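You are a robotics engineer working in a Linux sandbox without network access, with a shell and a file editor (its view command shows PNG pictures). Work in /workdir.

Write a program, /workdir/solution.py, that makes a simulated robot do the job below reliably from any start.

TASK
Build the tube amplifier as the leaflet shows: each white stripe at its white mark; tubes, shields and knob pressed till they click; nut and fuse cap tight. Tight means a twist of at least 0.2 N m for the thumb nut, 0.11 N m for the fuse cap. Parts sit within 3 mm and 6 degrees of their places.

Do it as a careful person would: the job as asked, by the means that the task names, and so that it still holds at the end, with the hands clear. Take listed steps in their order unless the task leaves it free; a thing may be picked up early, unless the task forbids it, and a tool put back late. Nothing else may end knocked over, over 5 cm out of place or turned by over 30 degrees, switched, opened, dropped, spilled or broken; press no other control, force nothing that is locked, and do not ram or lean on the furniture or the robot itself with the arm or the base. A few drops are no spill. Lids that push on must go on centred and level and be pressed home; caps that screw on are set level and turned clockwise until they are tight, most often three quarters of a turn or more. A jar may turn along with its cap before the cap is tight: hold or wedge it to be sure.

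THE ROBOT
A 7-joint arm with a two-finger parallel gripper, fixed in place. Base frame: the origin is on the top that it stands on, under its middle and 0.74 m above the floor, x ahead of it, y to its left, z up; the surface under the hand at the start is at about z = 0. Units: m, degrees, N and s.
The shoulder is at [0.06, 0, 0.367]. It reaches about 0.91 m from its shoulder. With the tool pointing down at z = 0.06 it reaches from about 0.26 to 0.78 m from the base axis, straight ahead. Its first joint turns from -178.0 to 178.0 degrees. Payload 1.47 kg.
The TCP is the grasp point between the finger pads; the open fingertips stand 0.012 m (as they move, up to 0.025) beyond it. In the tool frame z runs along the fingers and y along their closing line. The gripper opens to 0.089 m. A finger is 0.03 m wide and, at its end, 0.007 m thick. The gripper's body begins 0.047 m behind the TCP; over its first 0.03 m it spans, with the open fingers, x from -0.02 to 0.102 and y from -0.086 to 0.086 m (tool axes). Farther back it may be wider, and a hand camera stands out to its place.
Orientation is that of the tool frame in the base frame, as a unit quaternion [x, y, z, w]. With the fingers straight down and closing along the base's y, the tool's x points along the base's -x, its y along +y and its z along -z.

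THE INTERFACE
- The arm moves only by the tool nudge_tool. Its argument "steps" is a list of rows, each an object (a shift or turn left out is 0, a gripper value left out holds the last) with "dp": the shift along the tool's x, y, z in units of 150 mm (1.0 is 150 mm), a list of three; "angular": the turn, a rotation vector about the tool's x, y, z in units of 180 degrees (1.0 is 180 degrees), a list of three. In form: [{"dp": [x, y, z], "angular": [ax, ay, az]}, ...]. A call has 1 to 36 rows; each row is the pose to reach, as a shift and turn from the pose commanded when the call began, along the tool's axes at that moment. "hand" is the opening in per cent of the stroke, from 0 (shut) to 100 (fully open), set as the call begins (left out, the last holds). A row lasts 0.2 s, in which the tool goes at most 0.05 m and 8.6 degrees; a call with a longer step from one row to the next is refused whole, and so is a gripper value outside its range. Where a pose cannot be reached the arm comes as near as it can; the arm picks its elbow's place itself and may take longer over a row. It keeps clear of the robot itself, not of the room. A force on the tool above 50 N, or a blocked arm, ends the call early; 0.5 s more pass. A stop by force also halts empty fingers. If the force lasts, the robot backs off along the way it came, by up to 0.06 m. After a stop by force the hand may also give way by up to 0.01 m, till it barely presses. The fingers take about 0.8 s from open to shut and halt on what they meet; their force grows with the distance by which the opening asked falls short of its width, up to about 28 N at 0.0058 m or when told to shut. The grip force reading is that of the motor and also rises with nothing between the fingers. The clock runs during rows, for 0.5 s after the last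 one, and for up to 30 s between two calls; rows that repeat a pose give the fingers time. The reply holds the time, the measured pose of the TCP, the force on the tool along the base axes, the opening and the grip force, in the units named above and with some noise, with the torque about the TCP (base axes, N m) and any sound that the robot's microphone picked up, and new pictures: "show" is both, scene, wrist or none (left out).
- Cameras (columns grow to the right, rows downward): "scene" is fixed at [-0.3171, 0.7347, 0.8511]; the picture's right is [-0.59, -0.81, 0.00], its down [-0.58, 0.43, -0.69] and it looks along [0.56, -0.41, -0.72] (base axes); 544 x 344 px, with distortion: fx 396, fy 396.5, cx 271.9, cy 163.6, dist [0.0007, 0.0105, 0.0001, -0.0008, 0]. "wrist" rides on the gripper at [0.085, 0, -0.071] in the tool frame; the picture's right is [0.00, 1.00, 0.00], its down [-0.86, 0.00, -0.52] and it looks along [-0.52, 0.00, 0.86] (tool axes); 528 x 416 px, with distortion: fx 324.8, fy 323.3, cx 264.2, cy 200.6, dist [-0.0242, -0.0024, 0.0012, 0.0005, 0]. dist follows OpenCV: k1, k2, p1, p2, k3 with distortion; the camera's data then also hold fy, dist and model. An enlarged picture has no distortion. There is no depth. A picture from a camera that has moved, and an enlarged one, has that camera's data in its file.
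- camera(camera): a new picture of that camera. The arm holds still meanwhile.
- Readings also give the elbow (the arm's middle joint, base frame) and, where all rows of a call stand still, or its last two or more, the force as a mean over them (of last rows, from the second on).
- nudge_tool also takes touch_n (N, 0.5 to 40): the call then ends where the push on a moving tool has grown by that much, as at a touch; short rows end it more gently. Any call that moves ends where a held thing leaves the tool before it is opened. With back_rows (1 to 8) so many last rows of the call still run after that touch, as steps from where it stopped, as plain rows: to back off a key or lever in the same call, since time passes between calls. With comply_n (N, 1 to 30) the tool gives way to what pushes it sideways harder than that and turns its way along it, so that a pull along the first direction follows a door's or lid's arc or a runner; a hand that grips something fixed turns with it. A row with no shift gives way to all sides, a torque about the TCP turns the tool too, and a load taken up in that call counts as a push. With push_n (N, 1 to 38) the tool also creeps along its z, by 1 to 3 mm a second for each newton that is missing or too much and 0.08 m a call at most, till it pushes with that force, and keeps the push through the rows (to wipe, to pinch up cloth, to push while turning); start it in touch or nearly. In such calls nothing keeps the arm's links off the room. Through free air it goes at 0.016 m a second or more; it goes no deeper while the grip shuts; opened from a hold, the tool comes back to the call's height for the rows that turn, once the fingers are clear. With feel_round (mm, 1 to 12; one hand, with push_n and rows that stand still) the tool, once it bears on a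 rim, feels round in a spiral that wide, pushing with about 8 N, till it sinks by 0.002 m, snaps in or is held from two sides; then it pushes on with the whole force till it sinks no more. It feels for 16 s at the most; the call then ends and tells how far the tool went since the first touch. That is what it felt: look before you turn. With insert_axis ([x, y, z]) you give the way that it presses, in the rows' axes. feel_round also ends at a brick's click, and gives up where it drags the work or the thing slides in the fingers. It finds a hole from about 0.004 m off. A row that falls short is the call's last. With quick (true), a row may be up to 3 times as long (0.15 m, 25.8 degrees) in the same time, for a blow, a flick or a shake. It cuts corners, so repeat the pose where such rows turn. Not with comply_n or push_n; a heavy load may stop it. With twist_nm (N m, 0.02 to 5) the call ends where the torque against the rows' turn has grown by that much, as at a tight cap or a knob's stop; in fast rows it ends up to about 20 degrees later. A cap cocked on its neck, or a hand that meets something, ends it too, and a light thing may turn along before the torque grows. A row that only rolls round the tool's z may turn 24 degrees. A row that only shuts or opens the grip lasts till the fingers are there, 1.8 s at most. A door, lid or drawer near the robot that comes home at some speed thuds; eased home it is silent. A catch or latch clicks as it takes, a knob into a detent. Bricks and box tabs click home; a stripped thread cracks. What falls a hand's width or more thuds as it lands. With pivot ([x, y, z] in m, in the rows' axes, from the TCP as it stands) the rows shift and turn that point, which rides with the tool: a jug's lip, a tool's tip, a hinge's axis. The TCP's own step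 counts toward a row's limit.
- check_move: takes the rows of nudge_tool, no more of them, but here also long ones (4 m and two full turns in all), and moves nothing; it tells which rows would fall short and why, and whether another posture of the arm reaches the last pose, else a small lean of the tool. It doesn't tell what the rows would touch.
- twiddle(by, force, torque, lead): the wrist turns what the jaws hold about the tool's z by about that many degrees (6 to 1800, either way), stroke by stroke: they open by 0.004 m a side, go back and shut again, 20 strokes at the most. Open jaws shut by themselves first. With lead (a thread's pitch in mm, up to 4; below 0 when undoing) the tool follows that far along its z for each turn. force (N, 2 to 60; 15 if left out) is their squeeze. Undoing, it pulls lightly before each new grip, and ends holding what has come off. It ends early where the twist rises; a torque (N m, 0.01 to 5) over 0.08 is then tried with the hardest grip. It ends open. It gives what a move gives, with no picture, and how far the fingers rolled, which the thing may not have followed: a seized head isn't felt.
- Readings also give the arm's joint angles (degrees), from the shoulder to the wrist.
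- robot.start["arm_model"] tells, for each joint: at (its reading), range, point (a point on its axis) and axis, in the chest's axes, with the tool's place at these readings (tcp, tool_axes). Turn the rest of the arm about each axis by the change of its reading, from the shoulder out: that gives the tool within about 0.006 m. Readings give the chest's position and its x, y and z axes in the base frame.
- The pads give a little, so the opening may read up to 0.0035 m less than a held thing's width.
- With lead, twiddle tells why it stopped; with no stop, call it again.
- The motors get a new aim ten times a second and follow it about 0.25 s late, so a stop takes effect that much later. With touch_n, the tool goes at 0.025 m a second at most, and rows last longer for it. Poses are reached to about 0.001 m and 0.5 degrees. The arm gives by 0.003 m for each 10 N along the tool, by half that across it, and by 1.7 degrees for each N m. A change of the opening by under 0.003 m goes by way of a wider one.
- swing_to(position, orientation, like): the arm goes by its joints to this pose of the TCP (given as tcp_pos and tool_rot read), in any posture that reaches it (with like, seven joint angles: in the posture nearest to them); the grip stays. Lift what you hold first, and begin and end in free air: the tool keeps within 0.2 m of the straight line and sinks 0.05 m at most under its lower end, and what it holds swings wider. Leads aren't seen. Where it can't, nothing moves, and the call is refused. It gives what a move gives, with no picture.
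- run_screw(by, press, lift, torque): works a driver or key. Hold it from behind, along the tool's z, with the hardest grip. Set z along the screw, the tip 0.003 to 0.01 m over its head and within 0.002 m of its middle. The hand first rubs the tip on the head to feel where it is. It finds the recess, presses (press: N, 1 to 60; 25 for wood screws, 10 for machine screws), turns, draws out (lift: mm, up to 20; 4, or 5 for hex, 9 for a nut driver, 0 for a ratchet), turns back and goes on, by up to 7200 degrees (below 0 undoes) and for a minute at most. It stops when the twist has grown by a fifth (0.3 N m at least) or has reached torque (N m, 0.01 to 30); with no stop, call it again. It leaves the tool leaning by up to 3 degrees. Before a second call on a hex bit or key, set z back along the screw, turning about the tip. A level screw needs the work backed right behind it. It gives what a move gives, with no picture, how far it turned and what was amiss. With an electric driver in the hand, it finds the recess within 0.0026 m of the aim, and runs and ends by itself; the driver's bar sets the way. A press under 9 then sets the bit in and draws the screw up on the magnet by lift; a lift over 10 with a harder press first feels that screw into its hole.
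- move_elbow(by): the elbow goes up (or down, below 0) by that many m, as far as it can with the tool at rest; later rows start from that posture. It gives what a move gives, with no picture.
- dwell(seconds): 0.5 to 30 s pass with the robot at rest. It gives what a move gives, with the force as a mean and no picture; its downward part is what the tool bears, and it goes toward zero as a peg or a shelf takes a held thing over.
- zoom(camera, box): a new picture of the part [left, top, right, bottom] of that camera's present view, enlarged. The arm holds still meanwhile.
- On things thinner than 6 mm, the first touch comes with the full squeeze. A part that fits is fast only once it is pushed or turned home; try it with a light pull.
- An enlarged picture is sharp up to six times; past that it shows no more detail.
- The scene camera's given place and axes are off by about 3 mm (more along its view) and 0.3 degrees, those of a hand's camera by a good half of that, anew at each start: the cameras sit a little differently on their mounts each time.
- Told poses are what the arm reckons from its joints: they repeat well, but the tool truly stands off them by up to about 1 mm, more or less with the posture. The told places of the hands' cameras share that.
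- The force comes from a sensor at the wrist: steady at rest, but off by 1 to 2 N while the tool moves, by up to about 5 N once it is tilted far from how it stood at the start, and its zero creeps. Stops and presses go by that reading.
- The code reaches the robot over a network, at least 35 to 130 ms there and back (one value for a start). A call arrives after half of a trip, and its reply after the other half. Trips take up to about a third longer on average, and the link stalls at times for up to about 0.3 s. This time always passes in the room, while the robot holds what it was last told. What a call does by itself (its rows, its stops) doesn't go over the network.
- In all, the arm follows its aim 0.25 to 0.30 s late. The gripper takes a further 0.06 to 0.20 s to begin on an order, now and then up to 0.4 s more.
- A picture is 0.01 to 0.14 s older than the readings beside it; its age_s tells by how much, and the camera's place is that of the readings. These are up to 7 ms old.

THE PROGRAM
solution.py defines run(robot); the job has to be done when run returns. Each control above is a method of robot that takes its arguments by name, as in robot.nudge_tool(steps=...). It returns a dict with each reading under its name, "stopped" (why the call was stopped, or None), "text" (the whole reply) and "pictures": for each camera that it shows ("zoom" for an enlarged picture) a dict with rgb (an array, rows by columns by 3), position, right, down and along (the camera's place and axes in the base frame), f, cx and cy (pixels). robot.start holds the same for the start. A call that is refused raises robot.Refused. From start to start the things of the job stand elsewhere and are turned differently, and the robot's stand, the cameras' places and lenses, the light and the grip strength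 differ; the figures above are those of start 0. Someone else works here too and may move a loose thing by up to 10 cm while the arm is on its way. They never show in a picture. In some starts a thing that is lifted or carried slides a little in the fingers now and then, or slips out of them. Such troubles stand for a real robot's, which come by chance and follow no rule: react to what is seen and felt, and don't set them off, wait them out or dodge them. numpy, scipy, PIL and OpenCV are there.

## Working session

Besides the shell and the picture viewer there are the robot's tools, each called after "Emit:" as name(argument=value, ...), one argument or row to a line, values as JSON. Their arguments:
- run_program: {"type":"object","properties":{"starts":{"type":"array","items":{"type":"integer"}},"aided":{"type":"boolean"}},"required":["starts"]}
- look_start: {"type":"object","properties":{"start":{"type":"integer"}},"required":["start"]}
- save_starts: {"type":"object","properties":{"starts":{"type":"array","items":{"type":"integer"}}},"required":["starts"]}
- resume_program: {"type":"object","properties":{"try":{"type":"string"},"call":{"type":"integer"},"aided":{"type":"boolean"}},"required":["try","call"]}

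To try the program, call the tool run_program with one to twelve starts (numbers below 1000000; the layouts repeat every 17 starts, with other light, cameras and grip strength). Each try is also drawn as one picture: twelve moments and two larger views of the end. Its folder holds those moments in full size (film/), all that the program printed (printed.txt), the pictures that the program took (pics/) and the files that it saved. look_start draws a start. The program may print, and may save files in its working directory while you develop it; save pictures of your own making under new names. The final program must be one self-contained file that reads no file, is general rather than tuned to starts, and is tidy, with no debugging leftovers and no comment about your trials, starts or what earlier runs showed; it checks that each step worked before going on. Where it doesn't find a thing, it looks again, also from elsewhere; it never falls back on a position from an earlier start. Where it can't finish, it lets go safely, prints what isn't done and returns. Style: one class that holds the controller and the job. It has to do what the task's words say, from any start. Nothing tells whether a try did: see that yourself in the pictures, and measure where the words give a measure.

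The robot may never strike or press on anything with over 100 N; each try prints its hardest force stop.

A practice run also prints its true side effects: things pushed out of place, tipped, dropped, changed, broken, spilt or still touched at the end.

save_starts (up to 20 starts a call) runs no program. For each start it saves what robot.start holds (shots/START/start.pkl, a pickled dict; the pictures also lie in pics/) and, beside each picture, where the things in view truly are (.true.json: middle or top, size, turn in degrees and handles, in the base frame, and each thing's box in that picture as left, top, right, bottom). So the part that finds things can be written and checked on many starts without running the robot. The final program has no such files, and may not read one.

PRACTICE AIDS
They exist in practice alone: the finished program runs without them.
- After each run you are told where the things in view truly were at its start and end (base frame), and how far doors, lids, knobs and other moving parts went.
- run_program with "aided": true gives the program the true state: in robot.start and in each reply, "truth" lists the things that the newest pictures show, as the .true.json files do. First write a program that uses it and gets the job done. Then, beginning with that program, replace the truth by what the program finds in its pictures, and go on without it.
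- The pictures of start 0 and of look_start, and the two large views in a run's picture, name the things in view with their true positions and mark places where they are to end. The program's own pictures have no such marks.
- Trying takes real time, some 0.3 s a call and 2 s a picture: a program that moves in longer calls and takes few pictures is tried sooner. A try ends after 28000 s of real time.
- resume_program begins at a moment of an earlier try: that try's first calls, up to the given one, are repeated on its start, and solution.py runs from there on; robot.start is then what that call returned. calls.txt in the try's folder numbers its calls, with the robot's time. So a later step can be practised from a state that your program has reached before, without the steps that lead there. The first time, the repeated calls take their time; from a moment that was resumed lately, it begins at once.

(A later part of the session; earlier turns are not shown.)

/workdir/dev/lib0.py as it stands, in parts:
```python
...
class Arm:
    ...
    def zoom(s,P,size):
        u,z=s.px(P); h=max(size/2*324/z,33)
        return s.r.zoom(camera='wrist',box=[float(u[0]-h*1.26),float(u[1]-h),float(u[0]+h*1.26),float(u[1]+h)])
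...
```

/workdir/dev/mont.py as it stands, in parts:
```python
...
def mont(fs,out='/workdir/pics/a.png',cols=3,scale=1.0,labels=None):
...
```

Emit:
run_program(
  starts=[12,29,46,63],
)

```text
start 12: the program ran to its end; ended at 128 s after 72 calls; force stops 0; side effects: none; picture: runs/013_start12/film.png
truly, at the start (base frame, m): amplifier chassis middle [0.344, -0.042, 0.06], turned -125.0 degrees; transformer cover middle [0.334, -0.385, 0.029], turned 40.0 degrees; tall vacuum tube middle [0.669, 0.077, 0.017], turned -44.0 degrees; tall vacuum tube middle [0.31, 0.202, 0.017], turned -2.0 degrees; short vacuum tube middle [0.511, 0.113, 0.042], turned -108.0 degrees; short vacuum tube middle [0.465, 0.277, 0.037], turned -57.0 degrees; tube shield middle [0.501, 0.332, 0.039], turned -113.0 degrees; tube shield middle [0.757, 0.123, 0.039], turned 12.0 degrees; thumb nut middle [0.176, -0.192, 0.007], turned 27.0 degrees; fuse cap middle [0.095, -0.354, 0.013], turned -90.0 degrees; amplifier knob middle [0.253, -0.237, 0.009], turned -67.0 degrees; leaflet middle [0.528, -0.186, 0.133], turned -136.0 degrees; fuse block middle [0.142, -0.273, 0.007], turned -114.0 degrees
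truly, at the end (base frame, m): amplifier chassis middle [0.344, -0.042, 0.06], turned -125.0 degrees; transformer cover middle [0.326, -0.13, 0.079], turned 55.0 degrees; fuse middle [0.142, -0.273, 0.016], turned -114.0 degrees; tall vacuum tube middle [0.669, 0.077, 0.017], turned -44.0 degrees; tall vacuum tube middle [0.31, 0.202, 0.017], turned -2.0 degrees; short vacuum tube middle [0.511, 0.113, 0.042], turned -108.0 degrees; short vacuum tube middle [0.465, 0.277, 0.037], turned -57.0 degrees; tube shield middle [0.501, 0.332, 0.039], turned -113.0 degrees; tube shield middle [0.757, 0.123, 0.039], turned 12.0 degrees; thumb nut middle [0.326, -0.13, 0.116], turned 90.0 degrees; fuse cap middle [0.095, -0.354, 0.013], turned -90.0 degrees; amplifier knob middle [0.253, -0.237, 0.009], turned -67.0 degrees; leaflet middle [0.54, -0.174, 0.133], turned -136.0 degrees; fuse block middle [0.142, -0.273, 0.007], turned -114.0 degrees; tube holder middle [0.509, 0.163, 0.009], turned -133.0 degrees
] o0.0272 ff28 []
open       t68 p[ 0.3263 -0.1292  0.1428] F[0.0, 0.0, 0.2] M[0.01, -0.03, -0.01] o0.0372 ff0 ['mean force: [0.07, 0.01, 0.36]']
shut       t72 p[ 0.3265 -0.1305  0.1418] F[3.4, 2.4, 0.2] M[0.01, -0.04, -0.01] o0.0272 ff28 ['mean force: [2.21, 1.8, 0.31]']
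turn       t75 p[ 0.3265 -0.1291  0.1412] F[2.4, 6.3, 2.5] M[0.1, -0.09, 0.03] o0.0268 ff28 []
open       t77 p[ 0.3265 -0.1291  0.1411] F[-0.1, 0.2, 0.2] M[-0.02, -0.03, -0.01] o0.0372 ff0 ['mean force: [-0.01, 0.18, 0.2]']
shut       t81 p[ 0.3265 -0.1302  0.1403] F[2.7, 2.5, 0.3] M[0.01, -0.06, 0.02] o0.0268 ff28 ['mean force: [2.12, 1.92, 0.29]']
turn       t84 p[ 0.3263 -0.1294  0.1396] F[2.2, 6.5, 2.8] M[0.01, -0.21, 0.04] o0.0268 ff28 []
open       t86 p[ 0.3263 -0.1294  0.1396] F[-0.2, 0.2, 0.2] M[-0.03, -0.05, 0.01] o0.0372 ff0 ['mean force: [-0.09, 0.13, 0.32]']
shut       t90 p[ 0.3265 -0.1306  0.1388] F[3.5, 2.8, 0.5] M[0.05, -0.04, 0.01] o0.0268 ff28 ['mean force: [2.59, 2.21, 0.3]']
turn       t93 p[ 0.3265 -0.1291  0.138 ] F[3.2, 9.7, 3.5] M[0.07, -0.21, 0.01] o0.0268 ff28 []
open       t94 p[ 0.3266 -0.1291  0.138 ] F[0.1, 0.0, 0.4] M[-0.02, -0.01, -0.01] o0.0372 ff0 ['mean force: [0.1, 0.17, 0.29]']
shut       t98 p[ 0.3265 -0.1305  0.1374] F[2.7, 2.4, 0.1] M[-0.03, -0.05, 0.01] o0.0268 ff28 ['mean force: [2.09, 1.58, 0.25]']
turn       t101 p[ 0.3267 -0.1292  0.1367] F[2.8, 6.7, 2.4] M[0.22, -0.24, 0.01] o0.0268 ff28 []
open       t103 p[ 0.3268 -0.1292  0.1367] F[0.0, -0.1, 0.4] M[0.01, -0.02, -0.01] o0.0372 ff0 ['mean force: [-0.13, 0.08, 0.31]']
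shut       t107 p[ 0.3265 -0.1306  0.1362] F[2.7, 1.9, 0.2] M[0.05, -0.07, 0.0] o0.0268 ff28 ['mean force: [1.83, 1.56, 0.45]']
turn       t110 p[ 0.3263 -0.1291  0.1356] F[2.7, 6.6, 3.0] M[0.04, 0.01, 0.01] o0.0268 ff28 []
open       t112 p[ 0.3263 -0.129   0.1355] F[-0.2, -0.2, 0.4] M[0.03, -0.07, 0.0] o0.0372 ff0 ['mean force: [-0.04, -0.01, 0.53]']
shut       t116 p[ 0.3265 -0.1306  0.134 ] F[2.5, 2.8, 0.4] M[-0.03, -0.1, 0.0] o0.0268 ff28 ['mean force: [1.61, 1.88, 0.41]']
turn       t119 p[ 0.3264 -0.129   0.1333] F[2.4, 5.6, 2.9] M[0.24, -0.08, -0.01] o0.0268 ff28 []
open       t121 p[ 0.3264 -0.129   0.1333] F[-0.1, 0.3, 0.5] M[-0.06, -0.04, 0.0] o0.0372 ff0 ['mean force: [-0.16, 0.06, 0.47]']
shut       t125 p[ 0.3266 -0.1306  0.1334] F[2.4, 1.9, 0.5] M[-0.03, -0.1, -0.02] o0.0268 ff28 ['mean force: [1.49, 1.3, 0.48]']
off        t128 p[ 0.3252 -0.1311  0.1831] F[-0.3, 0.1, 0.2] M[-0.02, -0.07, -0.01] o0.0392 ff0 []

start 29: the program ran to its end; ended at 36 s after 33 calls; force stops 0; side effects: none; picture: runs/013_start29/film.png
truly, at the start (base frame, m): amplifier chassis middle [0.344, -0.042, 0.06], turned -125.0 degrees; transformer cover middle [0.334, -0.385, 0.029], turned 40.0 degrees; tall vacuum tube middle [0.669, 0.077, 0.017], turned -44.0 degrees; tall vacuum tube middle [0.31, 0.202, 0.017], turned -2.0 degrees; short vacuum tube middle [0.511, 0.113, 0.042], turned -108.0 degrees; short vacuum tube middle [0.465, 0.277, 0.037], turned -57.0 degrees; tube shield middle [0.501, 0.332, 0.039], turned -113.0 degrees; tube shield middle [0.757, 0.123, 0.039], turned 12.0 degrees; thumb nut middle [0.176, -0.192, 0.007], turned 27.0 degrees; fuse cap middle [0.095, -0.354, 0.013], turned -90.0 degrees; amplifier knob middle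 [0.253, -0.237, 0.009], turned -67.0 degrees; leaflet middle [0.528, -0.186, 0.133], turned -136.0 degrees; tube holder middle [0.509, 0.163, 0.009], turned -133.0 degrees
truly, at the end (base frame, m): amplifier chassis middle [0.344, -0.042, 0.06], turned -125.0 degrees; transformer cover middle [0.334, -0.385, 0.029], turned 40.0 degrees; tall vacuum tube middle [0.669, 0.077, 0.017], turned -44.0 degrees; tall vacuum tube middle [0.31, 0.202, 0.017], turned -2.0 degrees; short vacuum tube middle [0.511, 0.113, 0.042], turned -108.0 degrees; short vacuum tube middle [0.465, 0.277, 0.037], turned -57.0 degrees; tube shield middle [0.501, 0.332, 0.039], turned -113.0 degrees; tube shield middle [0.757, 0.123, 0.039], turned 12.0 degrees; thumb nut middle [0.176, -0.192, 0.007], turned 27.0 degrees; fuse cap middle [0.095, -0.354, 0.013], turned -90.0 degrees; amplifier knob middle [0.245, -0.103, 0.068], turned -124.0 degrees; leaflet middle [0.528, -0.186, 0.133], turned -136.0 degrees; tube holder middle [0.509, 0.163, 0.009], turned -133.0 degrees
grip       t13 p[ 0.253  -0.2367  0.0294] F[-0.3, 0.1, 0.2] M[0.02, -0.04, 0.01] o0.0309 ff28 ['mean force: [-0.23, 0.04, 0.03]']
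lift       t14 p[ 0.2535 -0.2369  0.0903] F[-0.4, 0.0, -0.3] M[0.0, -0.06, 0.0] o0.0309 ff28 []
touch3     t22 p[ 0.2466 -0.1028  0.0944] F[0.0, -0.2, 0.4] M[0.02, -0.04, 0.0] o0.0309 ff28 ['stopped in row 4: the force on the tool changed by as much as was asked; the commanded pose now lies on the ro']
step       t22 p[ 0.2467 -0.1028  0.0943] F[-1.1, 0.4, 3.7] M[0.02, -0.04, 0.0] o0.0309 ff28 []
step       t23 p[ 0.2467 -0.1029  0.0943] F[-0.6, 1.2, 6.4] M[0.07, -0.04, 0.01] o0.0309 ff28 []
step       t24 p[ 0.2467 -0.103   0.0943] F[-1.5, 1.5, 10.2] M[0.1, -0.01, 0.01] o0.0309 ff28 []
step       t25 p[ 0.2469 -0.1032  0.0942] F[-2.1, 1.3, 13.4] M[0.1, -0.01, 0.01] o0.0309 ff28 []
step       t25 p[ 0.2469 -0.1032  0.0943] F[-3.2, 2.0, 17.3] M[0.13, 0.05, 0.01] o0.0309 ff27 []
step       t26 p[ 0.2473 -0.1031  0.0942] F[-4.6, 0.4, 20.3] M[0.13, 0.11, 0.02] o0.0309 ff27 []
step       t27 p[ 0.2475 -0.1033  0.0938] F[-4.9, 2.3, 23.2] M[0.17, 0.13, 0.02] o0.0309 ff28 []
step       t28 p[ 0.2476 -0.1034  0.0937] F[-4.1, 0.3, 23.4] M[0.11, 0.1, 0.02] o0.0309 ff28 []
step       t28 p[ 0.248  -0.104   0.0926] F[-5.0, 0.0, 25.2] M[0.12, 0.13, 0.02] o0.0309 ff28 []
step       t29 p[ 0.248  -0.1041  0.0916] F[-4.8, 0.3, 25.2] M[0.12, 0.15, 0.02] o0.0309 ff28 []
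step       t30 p[ 0.248  -0.1041  0.0914] F[-5.3, 0.8, 27.0] M[0.15, 0.17, 0.02] o0.0309 ff28 []
step       t31 p[ 0.2476 -0.104   0.088 ] F[-3.0, -0.2, 14.7] M[0.06, 0.02, 0.01] o0.0309 ff28 []
step       t32 p[ 0.2471 -0.1028  0.087 ] F[-1.8, 0.7, 14.0] M[0.07, 0.06, 0.01] o0.0309 ff27 []
step       t32 p[ 0.2471 -0.1021  0.0864] F[-4.6, 4.9, 22.9] M[0.18, 0.06, 0.02] o0.0309 ff28 []
off        t36 p[ 0.246  -0.1024  0.1302] F[0.1, -0.1, 0.0] M[0.01, 0.0, 0.0] o0.0432 ff0 []

start 46: the program ran to its end; ended at 83 s after 68 calls; force stops 0; side effects: none; picture: runs/013_start46/film.png
truly, at the start (base frame, m): amplifier chassis middle [0.344, -0.042, 0.06], turned -125.0 degrees; transformer cover middle [0.334, -0.385, 0.029], turned 40.0 degrees; tall vacuum tube middle [0.669, 0.077, 0.017], turned -44.0 degrees; tall vacuum tube middle [0.31, 0.202, 0.017], turned -2.0 degrees; short vacuum tube middle [0.511, 0.113, 0.042], turned -108.0 degrees; short vacuum tube middle [0.465, 0.277, 0.037], turned -57.0 degrees; tube shield middle [0.501, 0.332, 0.039], turned -113.0 degrees; tube shield middle [0.757, 0.123, 0.039], turned 12.0 degrees; thumb nut middle [0.176, -0.192, 0.007], turned 27.0 degrees; fuse cap middle [0.095, -0.354, 0.013], turned -90.0 degrees; amplifier knob middle [0.253, -0.237, 0.009], turned -67.0 degrees; leaflet middle [0.528, -0.186, 0.133], turned -136.0 degrees
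truly, at the end (base frame, m): amplifier chassis middle [0.344, -0.042, 0.06], turned -125.0 degrees; tall vacuum tube middle [0.669, 0.077, 0.017], turned -44.0 degrees; tall vacuum tube middle [0.31, 0.202, 0.017], turned -2.0 degrees; short vacuum tube middle [0.365, 0.051, 0.088], turned -125.0 degrees; short vacuum tube middle [0.465, 0.277, 0.037], turned -57.0 degrees; tube shield middle [0.365, 0.051, 0.089], turned -94.0 degrees; tube shield middle [0.757, 0.123, 0.039], turned 12.0 degrees; thumb nut middle [0.176, -0.192, 0.007], turned 27.0 degrees; fuse cap middle [0.095, -0.354, 0.013], turned -90.0 degrees; amplifier knob middle [0.253, -0.237, 0.009], turned -67.0 degrees; tube holder middle [0.509, 0.162, 0.009], turned -133.0 degrees; leaflet middle [0.528, -0.186, 0.133], turned -136.0 degrees; fuse block middle [0.142, -0.273, 0.007], turned -114.0 degrees
 []
step       t35 p[0.3658 0.0513 0.1134] F[-8.9, 1.6, 29.1] M[0.02, 0.12, 0.0] o0.0281 ff22 []
step       t36 p[0.3659 0.0515 0.1122] F[-8.4, 1.5, 27.4] M[0.0, 0.12, 0.0] o0.0276 ff23 []
step       t37 p[0.3661 0.0515 0.1113] F[-9.0, 3.7, 27.9] M[0.07, 0.13, -0.01] o0.0281 ff23 []
step       t38 p[0.3661 0.0516 0.1102] F[-9.1, 3.7, 28.3] M[0.07, 0.15, 0.0] o0.0281 ff23 []
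off        t42 p[0.3643 0.0496 0.1496] F[-0.2, 0.2, 0.1] M[-0.02, -0.04, 0.01] o0.0423 ff0 []
grip       t52 p[0.5013 0.3318 0.0794] F[0.0, 0.0, 0.4] M[-0.02, -0.01, 0.0] o0.0396 ff22 ['mean force: [-0.12, -0.06, 0.33]']
lift       t55 p[0.5006 0.3327 0.1387] F[-0.1, 0.0, -0.6] M[0.01, -0.02, 0.0] o0.0396 ff23 []
touch3     t65 p[0.3651 0.0504 0.1294] F[0.9, 2.9, -2.4] M[0.0, -0.08, 0.04] o0.0396 ff23 ['heard: snap', 'stopped in row 21: the force on the tool changed by as much as was asked; the commanded pose now lies on the r']
step       t66 p[0.3651 0.0504 0.1294] F[-0.4, 2.7, 0.5] M[0.02, -0.05, 0.02] o0.0396 ff22 []
step       t67 p[0.3651 0.0504 0.1294] F[-1.5, 2.5, 3.5] M[0.02, -0.02, 0.04] o0.0396 ff23 []
step       t68 p[0.3651 0.0504 0.1294] F[-4.0, 2.1, 9.3] M[0.0, 0.01, 0.04] o0.0396 ff22 []
step       t68 p[0.3652 0.0504 0.1294] F[-5.2, 2.0, 12.2] M[-0.01, 0.04, 0.04] o0.0396 ff23 []
step       t69 p[0.3652 0.0504 0.1293] F[-6.2, 1.7, 14.9] M[0.04, 0.08, 0.05] o0.0396 ff23 []
step       t70 p[0.3655 0.0506 0.1284] F[-6.2, 2.0, 15.8] M[0.03, 0.09, 0.07] o0.0396 ff23 []
step       t71 p[0.3655 0.0505 0.1263] F[-5.8, 2.1, 14.3] M[0.03, 0.05, 0.09] o0.0396 ff23 []
step       t72 p[0.3657 0.0509 0.1256] F[-6.3, 1.6, 16.1] M[0.06, 0.08, 0.07] o0.0391 ff23 []
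step       t73 p[0.3658 0.051  0.1251] F[-6.5, 1.7, 16.0] M[0.05, 0.07, 0.08] o0.0391 ff23 []
step       t74 p[0.366  0.051  0.1228] F[-5.8, 2.1, 14.0] M[0.05, 0.1, 0.1] o0.0391 ff23 []
step       t75 p[0.366  0.051  0.1226] F[-5.3, 3.5, 15.6] M[0.1, 0.08, 0.06] o0.0391 ff22 []
step       t76 p[0.3658 0.0512 0.1215] F[-5.4, 3.6, 16.4] M[0.09, 0.06, 0.11] o0.0391 ff23 []
step       t76 p[0.3658 0.0513 0.1208] F[-5.3, 3.5, 16.5] M[0.11, 0.04, 0.1] o0.0391 ff22 []
step       t77 p[0.3658 0.0513 0.1199] F[-5.3, 3.6, 16.7] M[0.09, 0.05, 0.11] o0.0389 ff23 []
step       t78 p[0.366  0.0512 0.1187] F[-5.9, 3.4, 17.9] M[0.1, 0.07, 0.09] o0.0389 ff23 []
step       t79 p[0.3659 0.0513 0.1171] F[-5.9, 3.6, 17.2] M[0.1, 0.05, 0.06] o0.0389 ff22 []
off        t83 p[0.3654 0.0489 0.1614] F[-0.3, 0.0, 0.1] M[0.0, -0.05, 0.0] o0.0513 ff0 []

start 63: the program crashed; ended at 14 s after 10 calls; force stops 0; side effects: amp tall1 is still touched; picture: runs/013_start63/film.png
truly, at the start (base frame, m): amplifier chassis middle [0.344, -0.042, 0.06], turned -125.0 degrees; transformer cover middle [0.334, -0.385, 0.029], turned 40.0 degrees; tall vacuum tube middle [0.669, 0.077, 0.017], turned -44.0 degrees; tall vacuum tube middle [0.31, 0.202, 0.017], turned -2.0 degrees; short vacuum tube middle [0.511, 0.113, 0.042], turned -108.0 degrees; short vacuum tube middle [0.465, 0.277, 0.037], turned -57.0 degrees; tube shield middle [0.501, 0.332, 0.039], turned -113.0 degrees; tube shield middle [0.757, 0.123, 0.039], turned 12.0 degrees; thumb nut middle [0.176, -0.192, 0.007], turned 27.0 degrees; fuse cap middle [0.095, -0.354, 0.013], turned -90.0 degrees; amplifier knob middle [0.253, -0.237, 0.009], turned -67.0 degrees; tube holder middle [0.509, 0.163, 0.009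], turned -133.0 degrees
truly, at the end (base frame, m): amplifier chassis middle [0.344, -0.042, 0.06], turned -125.0 degrees; transformer cover middle [0.334, -0.385, 0.029], turned 40.0 degrees; fuse middle [0.142, -0.273, 0.016], turned -114.0 degrees; tall vacuum tube middle [0.669, 0.077, 0.017], turned -44.0 degrees; tall vacuum tube middle [0.309, 0.201, 0.136], turned -2.0 degrees; short vacuum tube middle [0.511, 0.113, 0.042], turned -108.0 degrees; short vacuum tube middle [0.465, 0.277, 0.037], turned -57.0 degrees; tube shield middle [0.501, 0.332, 0.039], turned -113.0 degrees; tube shield middle [0.757, 0.123, 0.039], turned 12.0 degrees; thumb nut middle [0.176, -0.192, 0.007], turned 27.0 degrees; fuse cap middle [0.095, -0.354, 0.013], turned -90.0 degrees; amplifier knob middle [0.253, -0.237, 0.009], turned -67.0 degrees; tube holder middle [0.509, 0.163, 0.009], turned -133.0 degrees; leaflet middle [0.528, -0.186, 0.133], turned -136.0 degrees
grip       t13 p[0.3098 0.1936 0.0277] F[0.8, -0.8, 1.4] M[-0.02, 0.0, -0.01] o0.0347 ff28 ['mean force: [0.28, -0.47, 0.86]']
Traceback (most recent call last):
  File "solution.py", line 155, in run
    a.go(P+[0,0,.12],R); a.zoom(a.p,.13)
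                         ~~~~~~^^^^^^^^^
  File "solution.py", line 39, in zoom
    return s.r.zoom(camera='wrist',box=[float(u[0]-h*1.26),float(u[1]-h),float(u[0]+h*1.26),float(u[1]+h)])
           ~~~~~~~~^^^^^^^^^^^^^^^^^^^^^^^^^^^^^^^^^^^^^^^^^^^^^^^^^^^^^^^^^^^^^^^^^^^^^^^^^^^^^^^^^^^^^^^^
Refused: 512.7116915686483 is not a number from 0 to 416
```

```bash
cd /workdir; python3 -c "
import sys,glob; sys.path.insert(0,'dev')
import mont; mont.GAM=.6
mont.mont([f for r in sorted(glob.glob('runs/012*')) for f in sorted(glob.glob(r+'/pics/*zoom.png'))],cols=6,scale=.5)"
```

```text
Traceback (most recent call last):
  File "<string>", line 4, in <module>
    mont.mont([f for r in sorted(glob.glob('runs/012*')) for f in sorted(glob.glob(r+'/pics/*zoom.png'))],cols=6,scale=.5)
    ~~~~~~~~~^^^^^^^^^^^^^^^^^^^^^^^^^^^^^^^^^^^^^^^^^^^^^^^^^^^^^^^^^^^^^^^^^^^^^^^^^^^^^^^^^^^^^^^^^^^^^^^^^^^^^^^^^^^^^
  File "/workdir/dev/mont.py", line 5, in mont
    H=max(i.shape[0] for i in ims);W=max(i.shape[1] for i in ims)
ValueError: max() iterable argument is empty
```

View /workdir/pics/a.png

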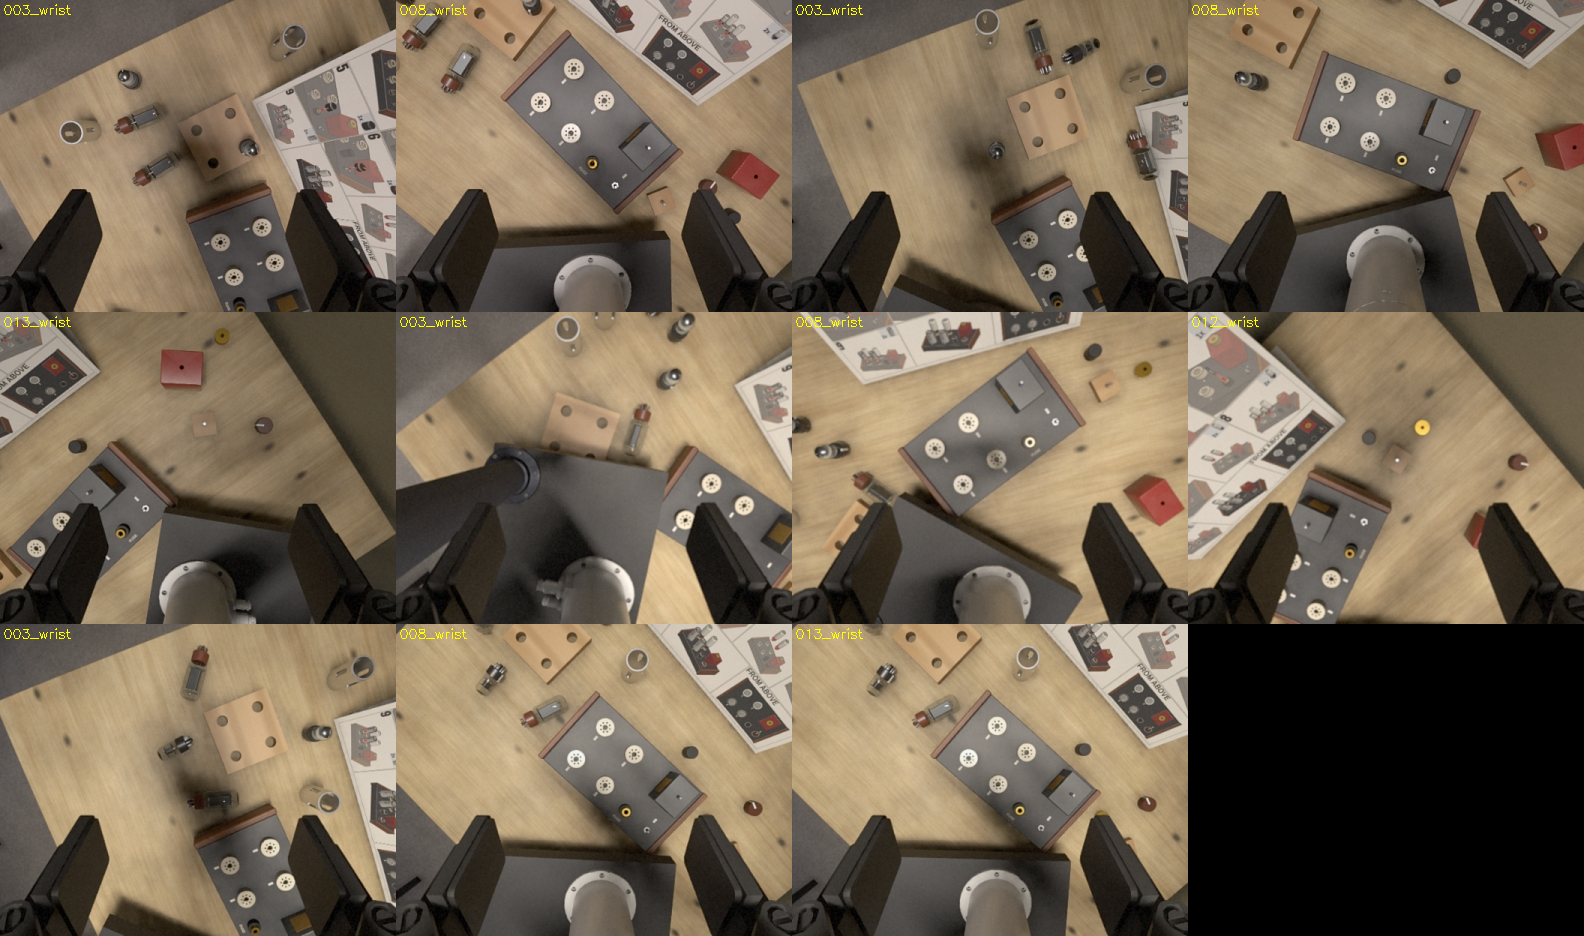

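```bash
cd /workdir; ls; ls dev runs
```

```text
dev
pics
runs
shots
solution.py
start0
dev:
cam.py
e1.py
e2.py
e3.py
e4.py
e5.py
kin.py
lib0.py
mont.py
ov.py
ov2.py
tri.pkl
tri.py
truth.py

runs:
002_start0
003_start5
004_start12
005_start3
005_start4
006_start10
007_start3
008_start3
009_start10
010_start12
011_start1
011_start13
011_start15
011_start8
013_start12
013_start29
013_start46
013_start63
```

```bash
cd /workdir; cat dev/lib0.py; cat dev/kin.py; cat dev/e4.py; cat dev/cam.py; cat dev/mont.py; cat dev/truth.py
```

```text
import numpy as np, cv2, pickle, json
from scipy.spatial.transform import Rotation as Rot
def down(psi, tilt=0):
    a=np.radians(psi); x=np.array([np.cos(a),np.sin(a),0]); z=np.array([0,0,-1.]); 
    R=np.column_stack([x,np.cross(z,x),z])
    return R@Rot.from_rotvec([0,np.radians(tilt),0]).as_matrix()
class Arm:
    def __init__(s,robot):
        s.r=robot; s.truth={}; s.upd(robot.start)
    def upd(s,r):
        s.last=r
        if 'tcp_pos' in r:
            s.p=np.array(r['tcp_pos']); s.R=Rot.from_quat(r['tool_rot']).as_matrix(); s.q=np.array(r['joint angles'])
        return r
    def rows(s,p,R,step=0.04,astep=8):
        dp=s.R.T@(np.array(p)-s.p); rv=Rot.from_matrix(s.R.T@R).as_rotvec()
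        n=max(1,int(np.ceil(max(np.linalg.norm(dp)/step,np.degrees(np.linalg.norm(rv))/astep))))
        return [{'dp':(dp*(i+1)/n/.15).tolist(),'angular':(rv*(i+1)/n/np.pi).tolist()} for i in range(n)]
    def go(s,p,R=None,step=0.04,**k):
        R=s.R if R is None else R
        rows=s.rows(p,R,step)
        while len(rows)>36:
            r=s.upd(s.r.nudge_tool(steps=rows[:36],**k))
            if r['stopped']: return r
            rows=s.rows(p,R,step)
        return s.upd(s.r.nudge_tool(steps=rows,**k))
    def swing(s,p,R):
        b=np.degrees(np.arctan2(p[1],p[0]-.06)); psi=np.degrees(np.arctan2(R[1,0],R[0,0]))
        like=[b,0,0,100,0,80,float(np.clip((b-psi+180)%360-180,-170,170))]
        return s.upd(s.r.swing_to(position=list(map(float,p)),orientation=Rot.from_matrix(R).as_quat().tolist(),like=like))
    def pic(s):
        s.w=s.r.camera(camera='wrist')['pictures']['wrist']; return s.w
    def px(s,P):
        c=s.p+s.R@np.array([.085,0,-.071]); d=s.R.T@(np.array(P)-c)
        z=d@[-.5176,0,.8557]
        return np.array([264.2+324.8*d[1]/z,200.6+323.3*(d@[-.8557,0,-.5176])/z]),z
    def zoom(s,P,size):
        u,z=s.px(P); h=max(size/2*324/z,33)
        return s.r.zoom(camera='wrist',box=[float(u[0]-h*1.26),float(u[1]-h),float(u[0]+h*1.26),float(u[1]+h)])
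    def view(s,P,psi,dist,tilt=0):
        R=down(psi,tilt); p=np.array(P)-R@(np.array([.085,0,-.071])+dist*np.array([-.5176,0,.8557]))
        return p,R
    def brief(s):
        r=s.last
        return 't%.1f p%s F%s M%s o%.4f ff%.1f q%s %s %s'%(r['time_s'],np.round(s.p,4),r['contact_force'],r['moment'],r['opening'],r['finger_force'],s.q,r['stopped'],{k:v for k,v in r.items() if k not in ('time_s','tcp_pos','tool_rot','contact_force','moment','opening','finger_force','joint angles','elbow','chest position','chest axes','text','pictures','stopped','truth')})
import numpy as np
from scipy.spatial.transform import Rotation as Rot
SHOULDER=np.array([.06,0,.367]); UPPER=np.array([.0525,0,.293]); FORE=np.array([-.0775,0,.3425]); HAND=np.array([-.076,0,.247])
LIMITS=np.array([[-175,175],[-116,118],[-175,175],[-3,181],[-175,175],[-95,178],[-175,175.]])
def rot(axis,deg):
    a=np.radians(np.asarray(deg,float)); c,s=np.cos(a),np.sin(a); R=np.zeros(a.shape+(3,3)); i,j,k=axis,(axis+1)%3,(axis+2)%3
    R[...,i,i]=1;R[...,j,j]=R[...,k,k]=c;R[...,k,j]=s;R[...,j,k]=-s
    return R
def wrap(a): return (a+180)%360-180
def fk(q):
    q=np.asarray(q,float)
    R3=rot(2,q[...,0])@rot(1,q[...,1])@rot(2,q[...,2]); E=SHOULDER+R3@UPPER
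    R4=R3@rot(1,q[...,3]); W=E+R4@FORE
    R6=R4@rot(2,q[...,4])@rot(1,q[...,5])
    return W+R6@HAND,R6@rot(2,q[...,6]+180),E,W
def ik(p,R,q7=np.arange(-170,171,5.)):
    R6=R@rot(2,-q7-180); w=p-R6@HAND-SHOULDER; d=np.linalg.norm(w,axis=1)
    a,b=np.linalg.norm(UPPER),np.linalg.norm(FORE)
    c=(d*d-a*a-b*b)/(2*a*b); ok=np.abs(c)<1
    R6,w,d,c,q7=R6[ok],w[ok],d[ok],c[ok],q7[ok]
    q4=np.degrees(np.arccos(c)+np.arctan2(UPPER[0],UPPER[2])-np.arctan2(FORE[0],FORE[2]))
    R4=rot(1,q4); v=(UPPER+R4@FORE)/d[:,None]; w=w/d[:,None]; n=R6[:,:,1]
    ey=np.broadcast_to([0,1.,0],v.shape); side=np.cross(ey,v)
    along=(R4[:,:,2]*v).sum(1); across=(R4[:,:,2]*side).sum(1)
    nw=(n*w).sum(1); e1=n-nw[:,None]*w; m=np.linalg.norm(e1,axis=1)+1e-12; e1/=m[:,None]; e2=np.cross(w,e1)
    c=-along*nw/(across*m); out=[]
    for s in (1,-1):
        u=c[:,None]*e1+s*np.sqrt(np.maximum(1-c*c,0))[:,None]*e2
        R3=np.stack([u,np.cross(w,u),w],-1)@np.stack([side,ey,v],1)
        M=np.swapaxes(R3@R4,1,2)@R6
        q5=np.degrees(np.arctan2(-M[:,0,1],M[:,1,1])); q6=np.degrees(np.arctan2(-M[:,2,0],M[:,2,2]))
        for t in (1,-1):
            q2=t*np.degrees(np.arccos(np.clip(R3[:,2,2],-1,1)))
            q1=np.degrees(np.arctan2(t*R3[:,1,2],t*R3[:,0,2])); q3=np.degrees(np.arctan2(t*R3[:,2,1],-t*R3[:,2,0]))
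            out.append(np.stack([q1,q2,q3,q4,q5,np.where(q6<-100,q6+360,q6),q7],1)[np.abs(c)<=1])
    q=np.vstack(out)
    return q[((q>LIMITS[:,0])&(q<LIMITS[:,1])).all(1)]
def best_q(P,R,now=None):
    q=ik(np.array(P),R); 
    cost=np.abs(q[:,2])+np.abs(q[:,1])*.5+5*np.maximum(q[:,3]-163,0)+3*np.maximum(np.abs(q[:,[4,6]])-160,0).sum(1)+np.abs(q[:,4])*.3
    return q[np.argsort(cost)]
def swing(a,P,R):
    for q in best_q(P,R)[:6]:
        try:
            return a.upd(a.r.swing_to(position=list(map(float,P)),orientation=Rot.from_matrix(R).as_quat().tolist(),like=q.tolist()))
        except a.r.Refused as e: print('refused',q.round())
    raise RuntimeError('no swing')
def hand(a,pc,n=5,**k):
    return a.upd(a.r.nudge_tool(steps=[{}]*n,hand=pc,**k))
def tip(w): return .055*np.sqrt(1-((w/2-.009)/.055)**2)-.0299
class Exp(Arm):
    def say(s,t):
        r=s.last
        print('%-10s t%.0f p%s F%s M%s o%.4f ff%.0f'%(t,r['time_s'],np.round(s.p,4),r['contact_force'],r['moment'],r['opening'],r['finger_force']),[l[:110] for l in r['text'].split('\n') if not l.startswith(('time_s','tcp_pos','tool_rot','contact_force','moment','opening','finger_force','joint','elbow','chest','stops so'))])
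    def fine(s,p,R,**k):
        s.go(p,R,**k); s.go(p,R)
    def over(s,P,R,z=.24):
        s.go([s.p[0],s.p[1],max(z,s.p[2])]); swing(s,np.array([P[0],P[1],z]),R)
    def pick(s,xy,psi,w,tipz,extra=.024):
        R=down(psi); P=np.array([xy[0],xy[1],tipz+tip(w)])
        s.over(P,R); s.go(P+[0,0,.07],R,hand=min(100,(w+extra)/.00089)); s.fine(P,R,step=.02); hand(s,0); s.say('grip')
        s.go(P+[0,0,.06],R,step=.02); s.say('lift'); s.zoom(s.p+s.R[:,2]*.03,.09)
    def touch(s,d,n,step=.002,**k):
        s.go(s.p+[0,0,-d],step=step,touch_n=n,**k); s.say('touch%g'%n)
    def release(s,w):
        hand(s,min(100,(w+.012)/.00089)); s.go(s.p+[0,0,.05],step=.02); s.say('off'); s.zoom(s.p+s.R[:,2]*.07,.1)
def run(robot):
    np.set_printoptions(precision=4,suppress=True,linewidth=150)
    a=Exp(robot); yaw=-125.2
    E=int(np.argmin(np.abs(np.array([-.31,.007,-.18,.207])-a.p[1])))
    def c(x,y,z): return np.array([.344,-.042,0])+rot(2,yaw)@[x,y,z]
    a.go([a.p[0],a.p[1],.35]); a.go([.33,-.05,.35])
    def steps(n,d,lim=30):
        for i in range(n):
            a.upd(robot.nudge_tool(steps=[{'dp':(a.R.T@[0,0,-d]/.15).tolist()}])); a.say('step')
            if a.last['contact_force'][2]>lim: break
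    if E==0:
        a.pick([.334,-.385],-140,.07,.035)
        R=down(yaw); P=c(.0837,.036,.05+.035+tip(.07))
        a.over(P,R); a.fine(P+[0,0,.06],R); a.touch(.07,4)
        a.upd(robot.nudge_tool(steps=[{}]*3,push_n=6,feel_round=3)); a.say('feel'); a.touch(.06,6,step=.005); a.release(.07)
        a.pick([.176,-.192],-60,.027,.003)
        R=down(-10+130); P=c(.0837,.036,.119+.003+tip(.027))
        a.over(P,down(-10)); a.go(P+[0,0,.1],down(-10+70));  a.fine(P+[0,0,.01],R); a.touch(.025,4)
        for i in range(8):
            a.upd(robot.nudge_tool(steps=[{'angular':[0,0,24*(k+1)/180]} for k in range(10)],push_n=4,twist_nm=.12)); a.say('turn')
            stop=a.last['stopped']
            if stop:
                a.upd(robot.nudge_tool(steps=[{'angular':[0,0,3*(k+1)/180]} for k in range(10)],twist_nm=.2)); a.say('turn2')
                break
            hand(a,42,n=2); a.say('open')
            a.upd(robot.nudge_tool(steps=[{'angular':[0,0,-24*(k+1)/180]} for k in range(10)])); hand(a,0,n=2); a.say('shut')
        a.release(.027)
    if E==1:
        a.pick([.253,-.237],-67+90-90,.031,.005)
        R=down(yaw); P=c(.106,-.0455,.064+.005+tip(.031))
        a.over(P,R); a.fine(P+[0,0,.004],R); a.zoom(c(.106,-.0455,.07),.07); a.touch(.02,3); steps(14,.001); a.release(.031)
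    if E==2:
        a.pick([.511,.113],-108+180,.030,.045)
        R=down(yaw+180); P=c(-.0868,-.036,.063+.04+tip(.03))
        a.over(P,R); a.fine(P+[0,0,.004],R); a.zoom(c(-.0868,-.036,.08),.09); a.touch(.02,3); steps(16,.0012); a.release(.03)
        a.pick([.501,.332],30,.039,.055)
        R=down(yaw+180); P=c(-.0868,-.036,.123+.055+tip(.039))
        a.over(P,R); a.fine(P+[0,0,.004],R); a.zoom(c(-.0868,-.036,.12),.12); a.touch(.08,3,step=.004); steps(16,.0012); a.release(.039)
    if E==3:
        u=np.array([np.cos(np.radians(-92)),np.sin(np.radians(-92)),0])
        G=np.array([.31,.202,.018])+u*.015
        R=down(88,-45); P=G+[0,0,.003]-R[:,2]*.008
        a.over(P,R); a.go(P-R[:,2]*.06,R,hand=70); a.fine(P,R,step=.02); hand(a,0); a.say('grip')
        a.go(P+[0,0,.12],R); a.zoom(a.p,.13)
        R2=down(88,45); P2=np.array([.33,.25,.0655])-R2[:,2]*.008
        a.go(P2+[0,0,.1],R2); a.fine(P2+[0,0,.012],R2); a.zoom(a.p,.13); a.touch(.025,2); hand(a,70); a.go(a.p-R2[:,2]*.06,step=.02); a.zoom([.33,.25,.05],.13)
        robot.zoom(camera='scene',box=[250,170,400,265])
        a.go(a.p+[0,0,.1]); p,R=a.view([.33,.25,.03],88,.25,20); a.go(p,R); a.zoom([.33,.25,.04],.1)
import numpy as np, json, cv2, glob, pickle
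def load(f):
    d=json.load(open(f[:-4]+'.json')); d={k:(np.array(v) if isinstance(v,list) else v) for k,v in d.items()}
    d['rgb']=cv2.imread(f)[...,::-1].copy(); return d
def pic(run,i):
    return load(sorted(glob.glob('/workdir/runs/%03d_*/pics/%03d_*.png'%(run,i)))[-1])
def proj(c,P):
    d=np.asarray(P,float)-c['position']; z=d@c['along']; x=d@c['right']/z; y=d@c['down']/z
    if 'dist' in c:
        k1,k2,p1,p2,k3=c['dist']; r2=x*x+y*y; g=1+k1*r2+k2*r2*r2
        x,y=x*g+2*p1*x*y+p2*(r2+2*x*x), y*g+p1*(r2+2*y*y)+2*p2*x*y
    return np.stack([c['cx']+c['f']*x,c['cy']+c.get('fy',c['f'])*y],-1)
def ray(c,uv):
    uv=np.asarray(uv,float).reshape(-1,1,2)
    K=np.array([[c['f'],0,c['cx']],[0,c.get('fy',c['f']),c['cy']],[0,0,1]])
    n=cv2.undistortPoints(uv,K,np.array(c.get('dist',np.zeros(5)),float)).reshape(-1,2)
    return n[:,:1]*c['right']+n[:,1:]*c['down']+c['along']
def back(c,uv,z):
    d=ray(c,uv); return c['position']+d*((z-c['position'][2])/d[:,2:])
def ortho(c,z,x0,x1,y0,y1,res):
    X,Y=np.meshgrid(np.arange(x0,x1,res),np.arange(y1,y0,-res))
    u=proj(c,np.stack([X,Y,X*0+z],-1)).astype(np.float32)
    return cv2.remap(c['rgb'],u[...,0],u[...,1],cv2.INTER_LINEAR)
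def start(s): return pickle.load(open(f'/workdir/shots/{s}/start.pkl','rb'))
def tri(obs):
    A=np.zeros((3,3));b=np.zeros(3)
    for c,u in obs:
        d=ray(c,u)[0]; d/=np.linalg.norm(d); M=np.eye(3)-np.outer(d,d); A+=M; b+=M@c['position']
    return np.linalg.solve(A,b)
import cv2,glob,sys,numpy as np,os
GAM=float(os.environ.get("G",1))
def mont(fs,out='/workdir/pics/a.png',cols=3,scale=1.0,labels=None):
    ims=[cv2.imread(f) if isinstance(f,str) else np.ascontiguousarray(f) for f in fs]
    H=max(i.shape[0] for i in ims);W=max(i.shape[1] for i in ims)
    o=[]
    for k,(f,i) in enumerate(zip(fs,ims)):
        i=cv2.copyMakeBorder(i,0,H-i.shape[0],0,W-i.shape[1],0)
        if GAM!=1: i=(255*(i/255.)**GAM).astype(np.uint8)
        if scale!=1: i=cv2.resize(i,None,fx=scale,fy=scale,interpolation=cv2.INTER_AREA)
        t=labels[k] if labels else (os.path.basename(f)[:-4] if isinstance(f,str) else '')
        cv2.putText(i,str(t),(3,14),0,0.45,(0,255,255),1); o.append(i)
    while len(o)%cols:o.append(o[0]*0)
    cv2.imwrite(out,np.vstack([np.hstack(o[i:i+cols]) for i in range(0,len(o),cols)]))
if __name__=='__main__':
    run=glob.glob('/workdir/runs/%s_*'%sys.argv[1])[0]
    ids=[]
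    for t in sys.argv[2].split(','):
        if '-' in t: a,b=t.split('-'); ids+=range(int(a),int(b)+1)
        else: ids.append(int(t))
    fs=[f for i in ids for f in sorted(glob.glob(run+'/pics/%03d_*.png'%i))]
    mont(fs,cols=int(sys.argv[3]) if len(sys.argv)>3 else 3,scale=float(sys.argv[4]) if len(sys.argv)>4 else 1)
import json, numpy as np
def truth(s):
    o={}
    for f in ('scene','wrist'):
        for t in json.load(open(f'/workdir/shots/{s}/pics/000_{f}.true.json'))['things']:
            o[(t['name'],tuple(t['centre']))]=t
    return list(o.values())
```

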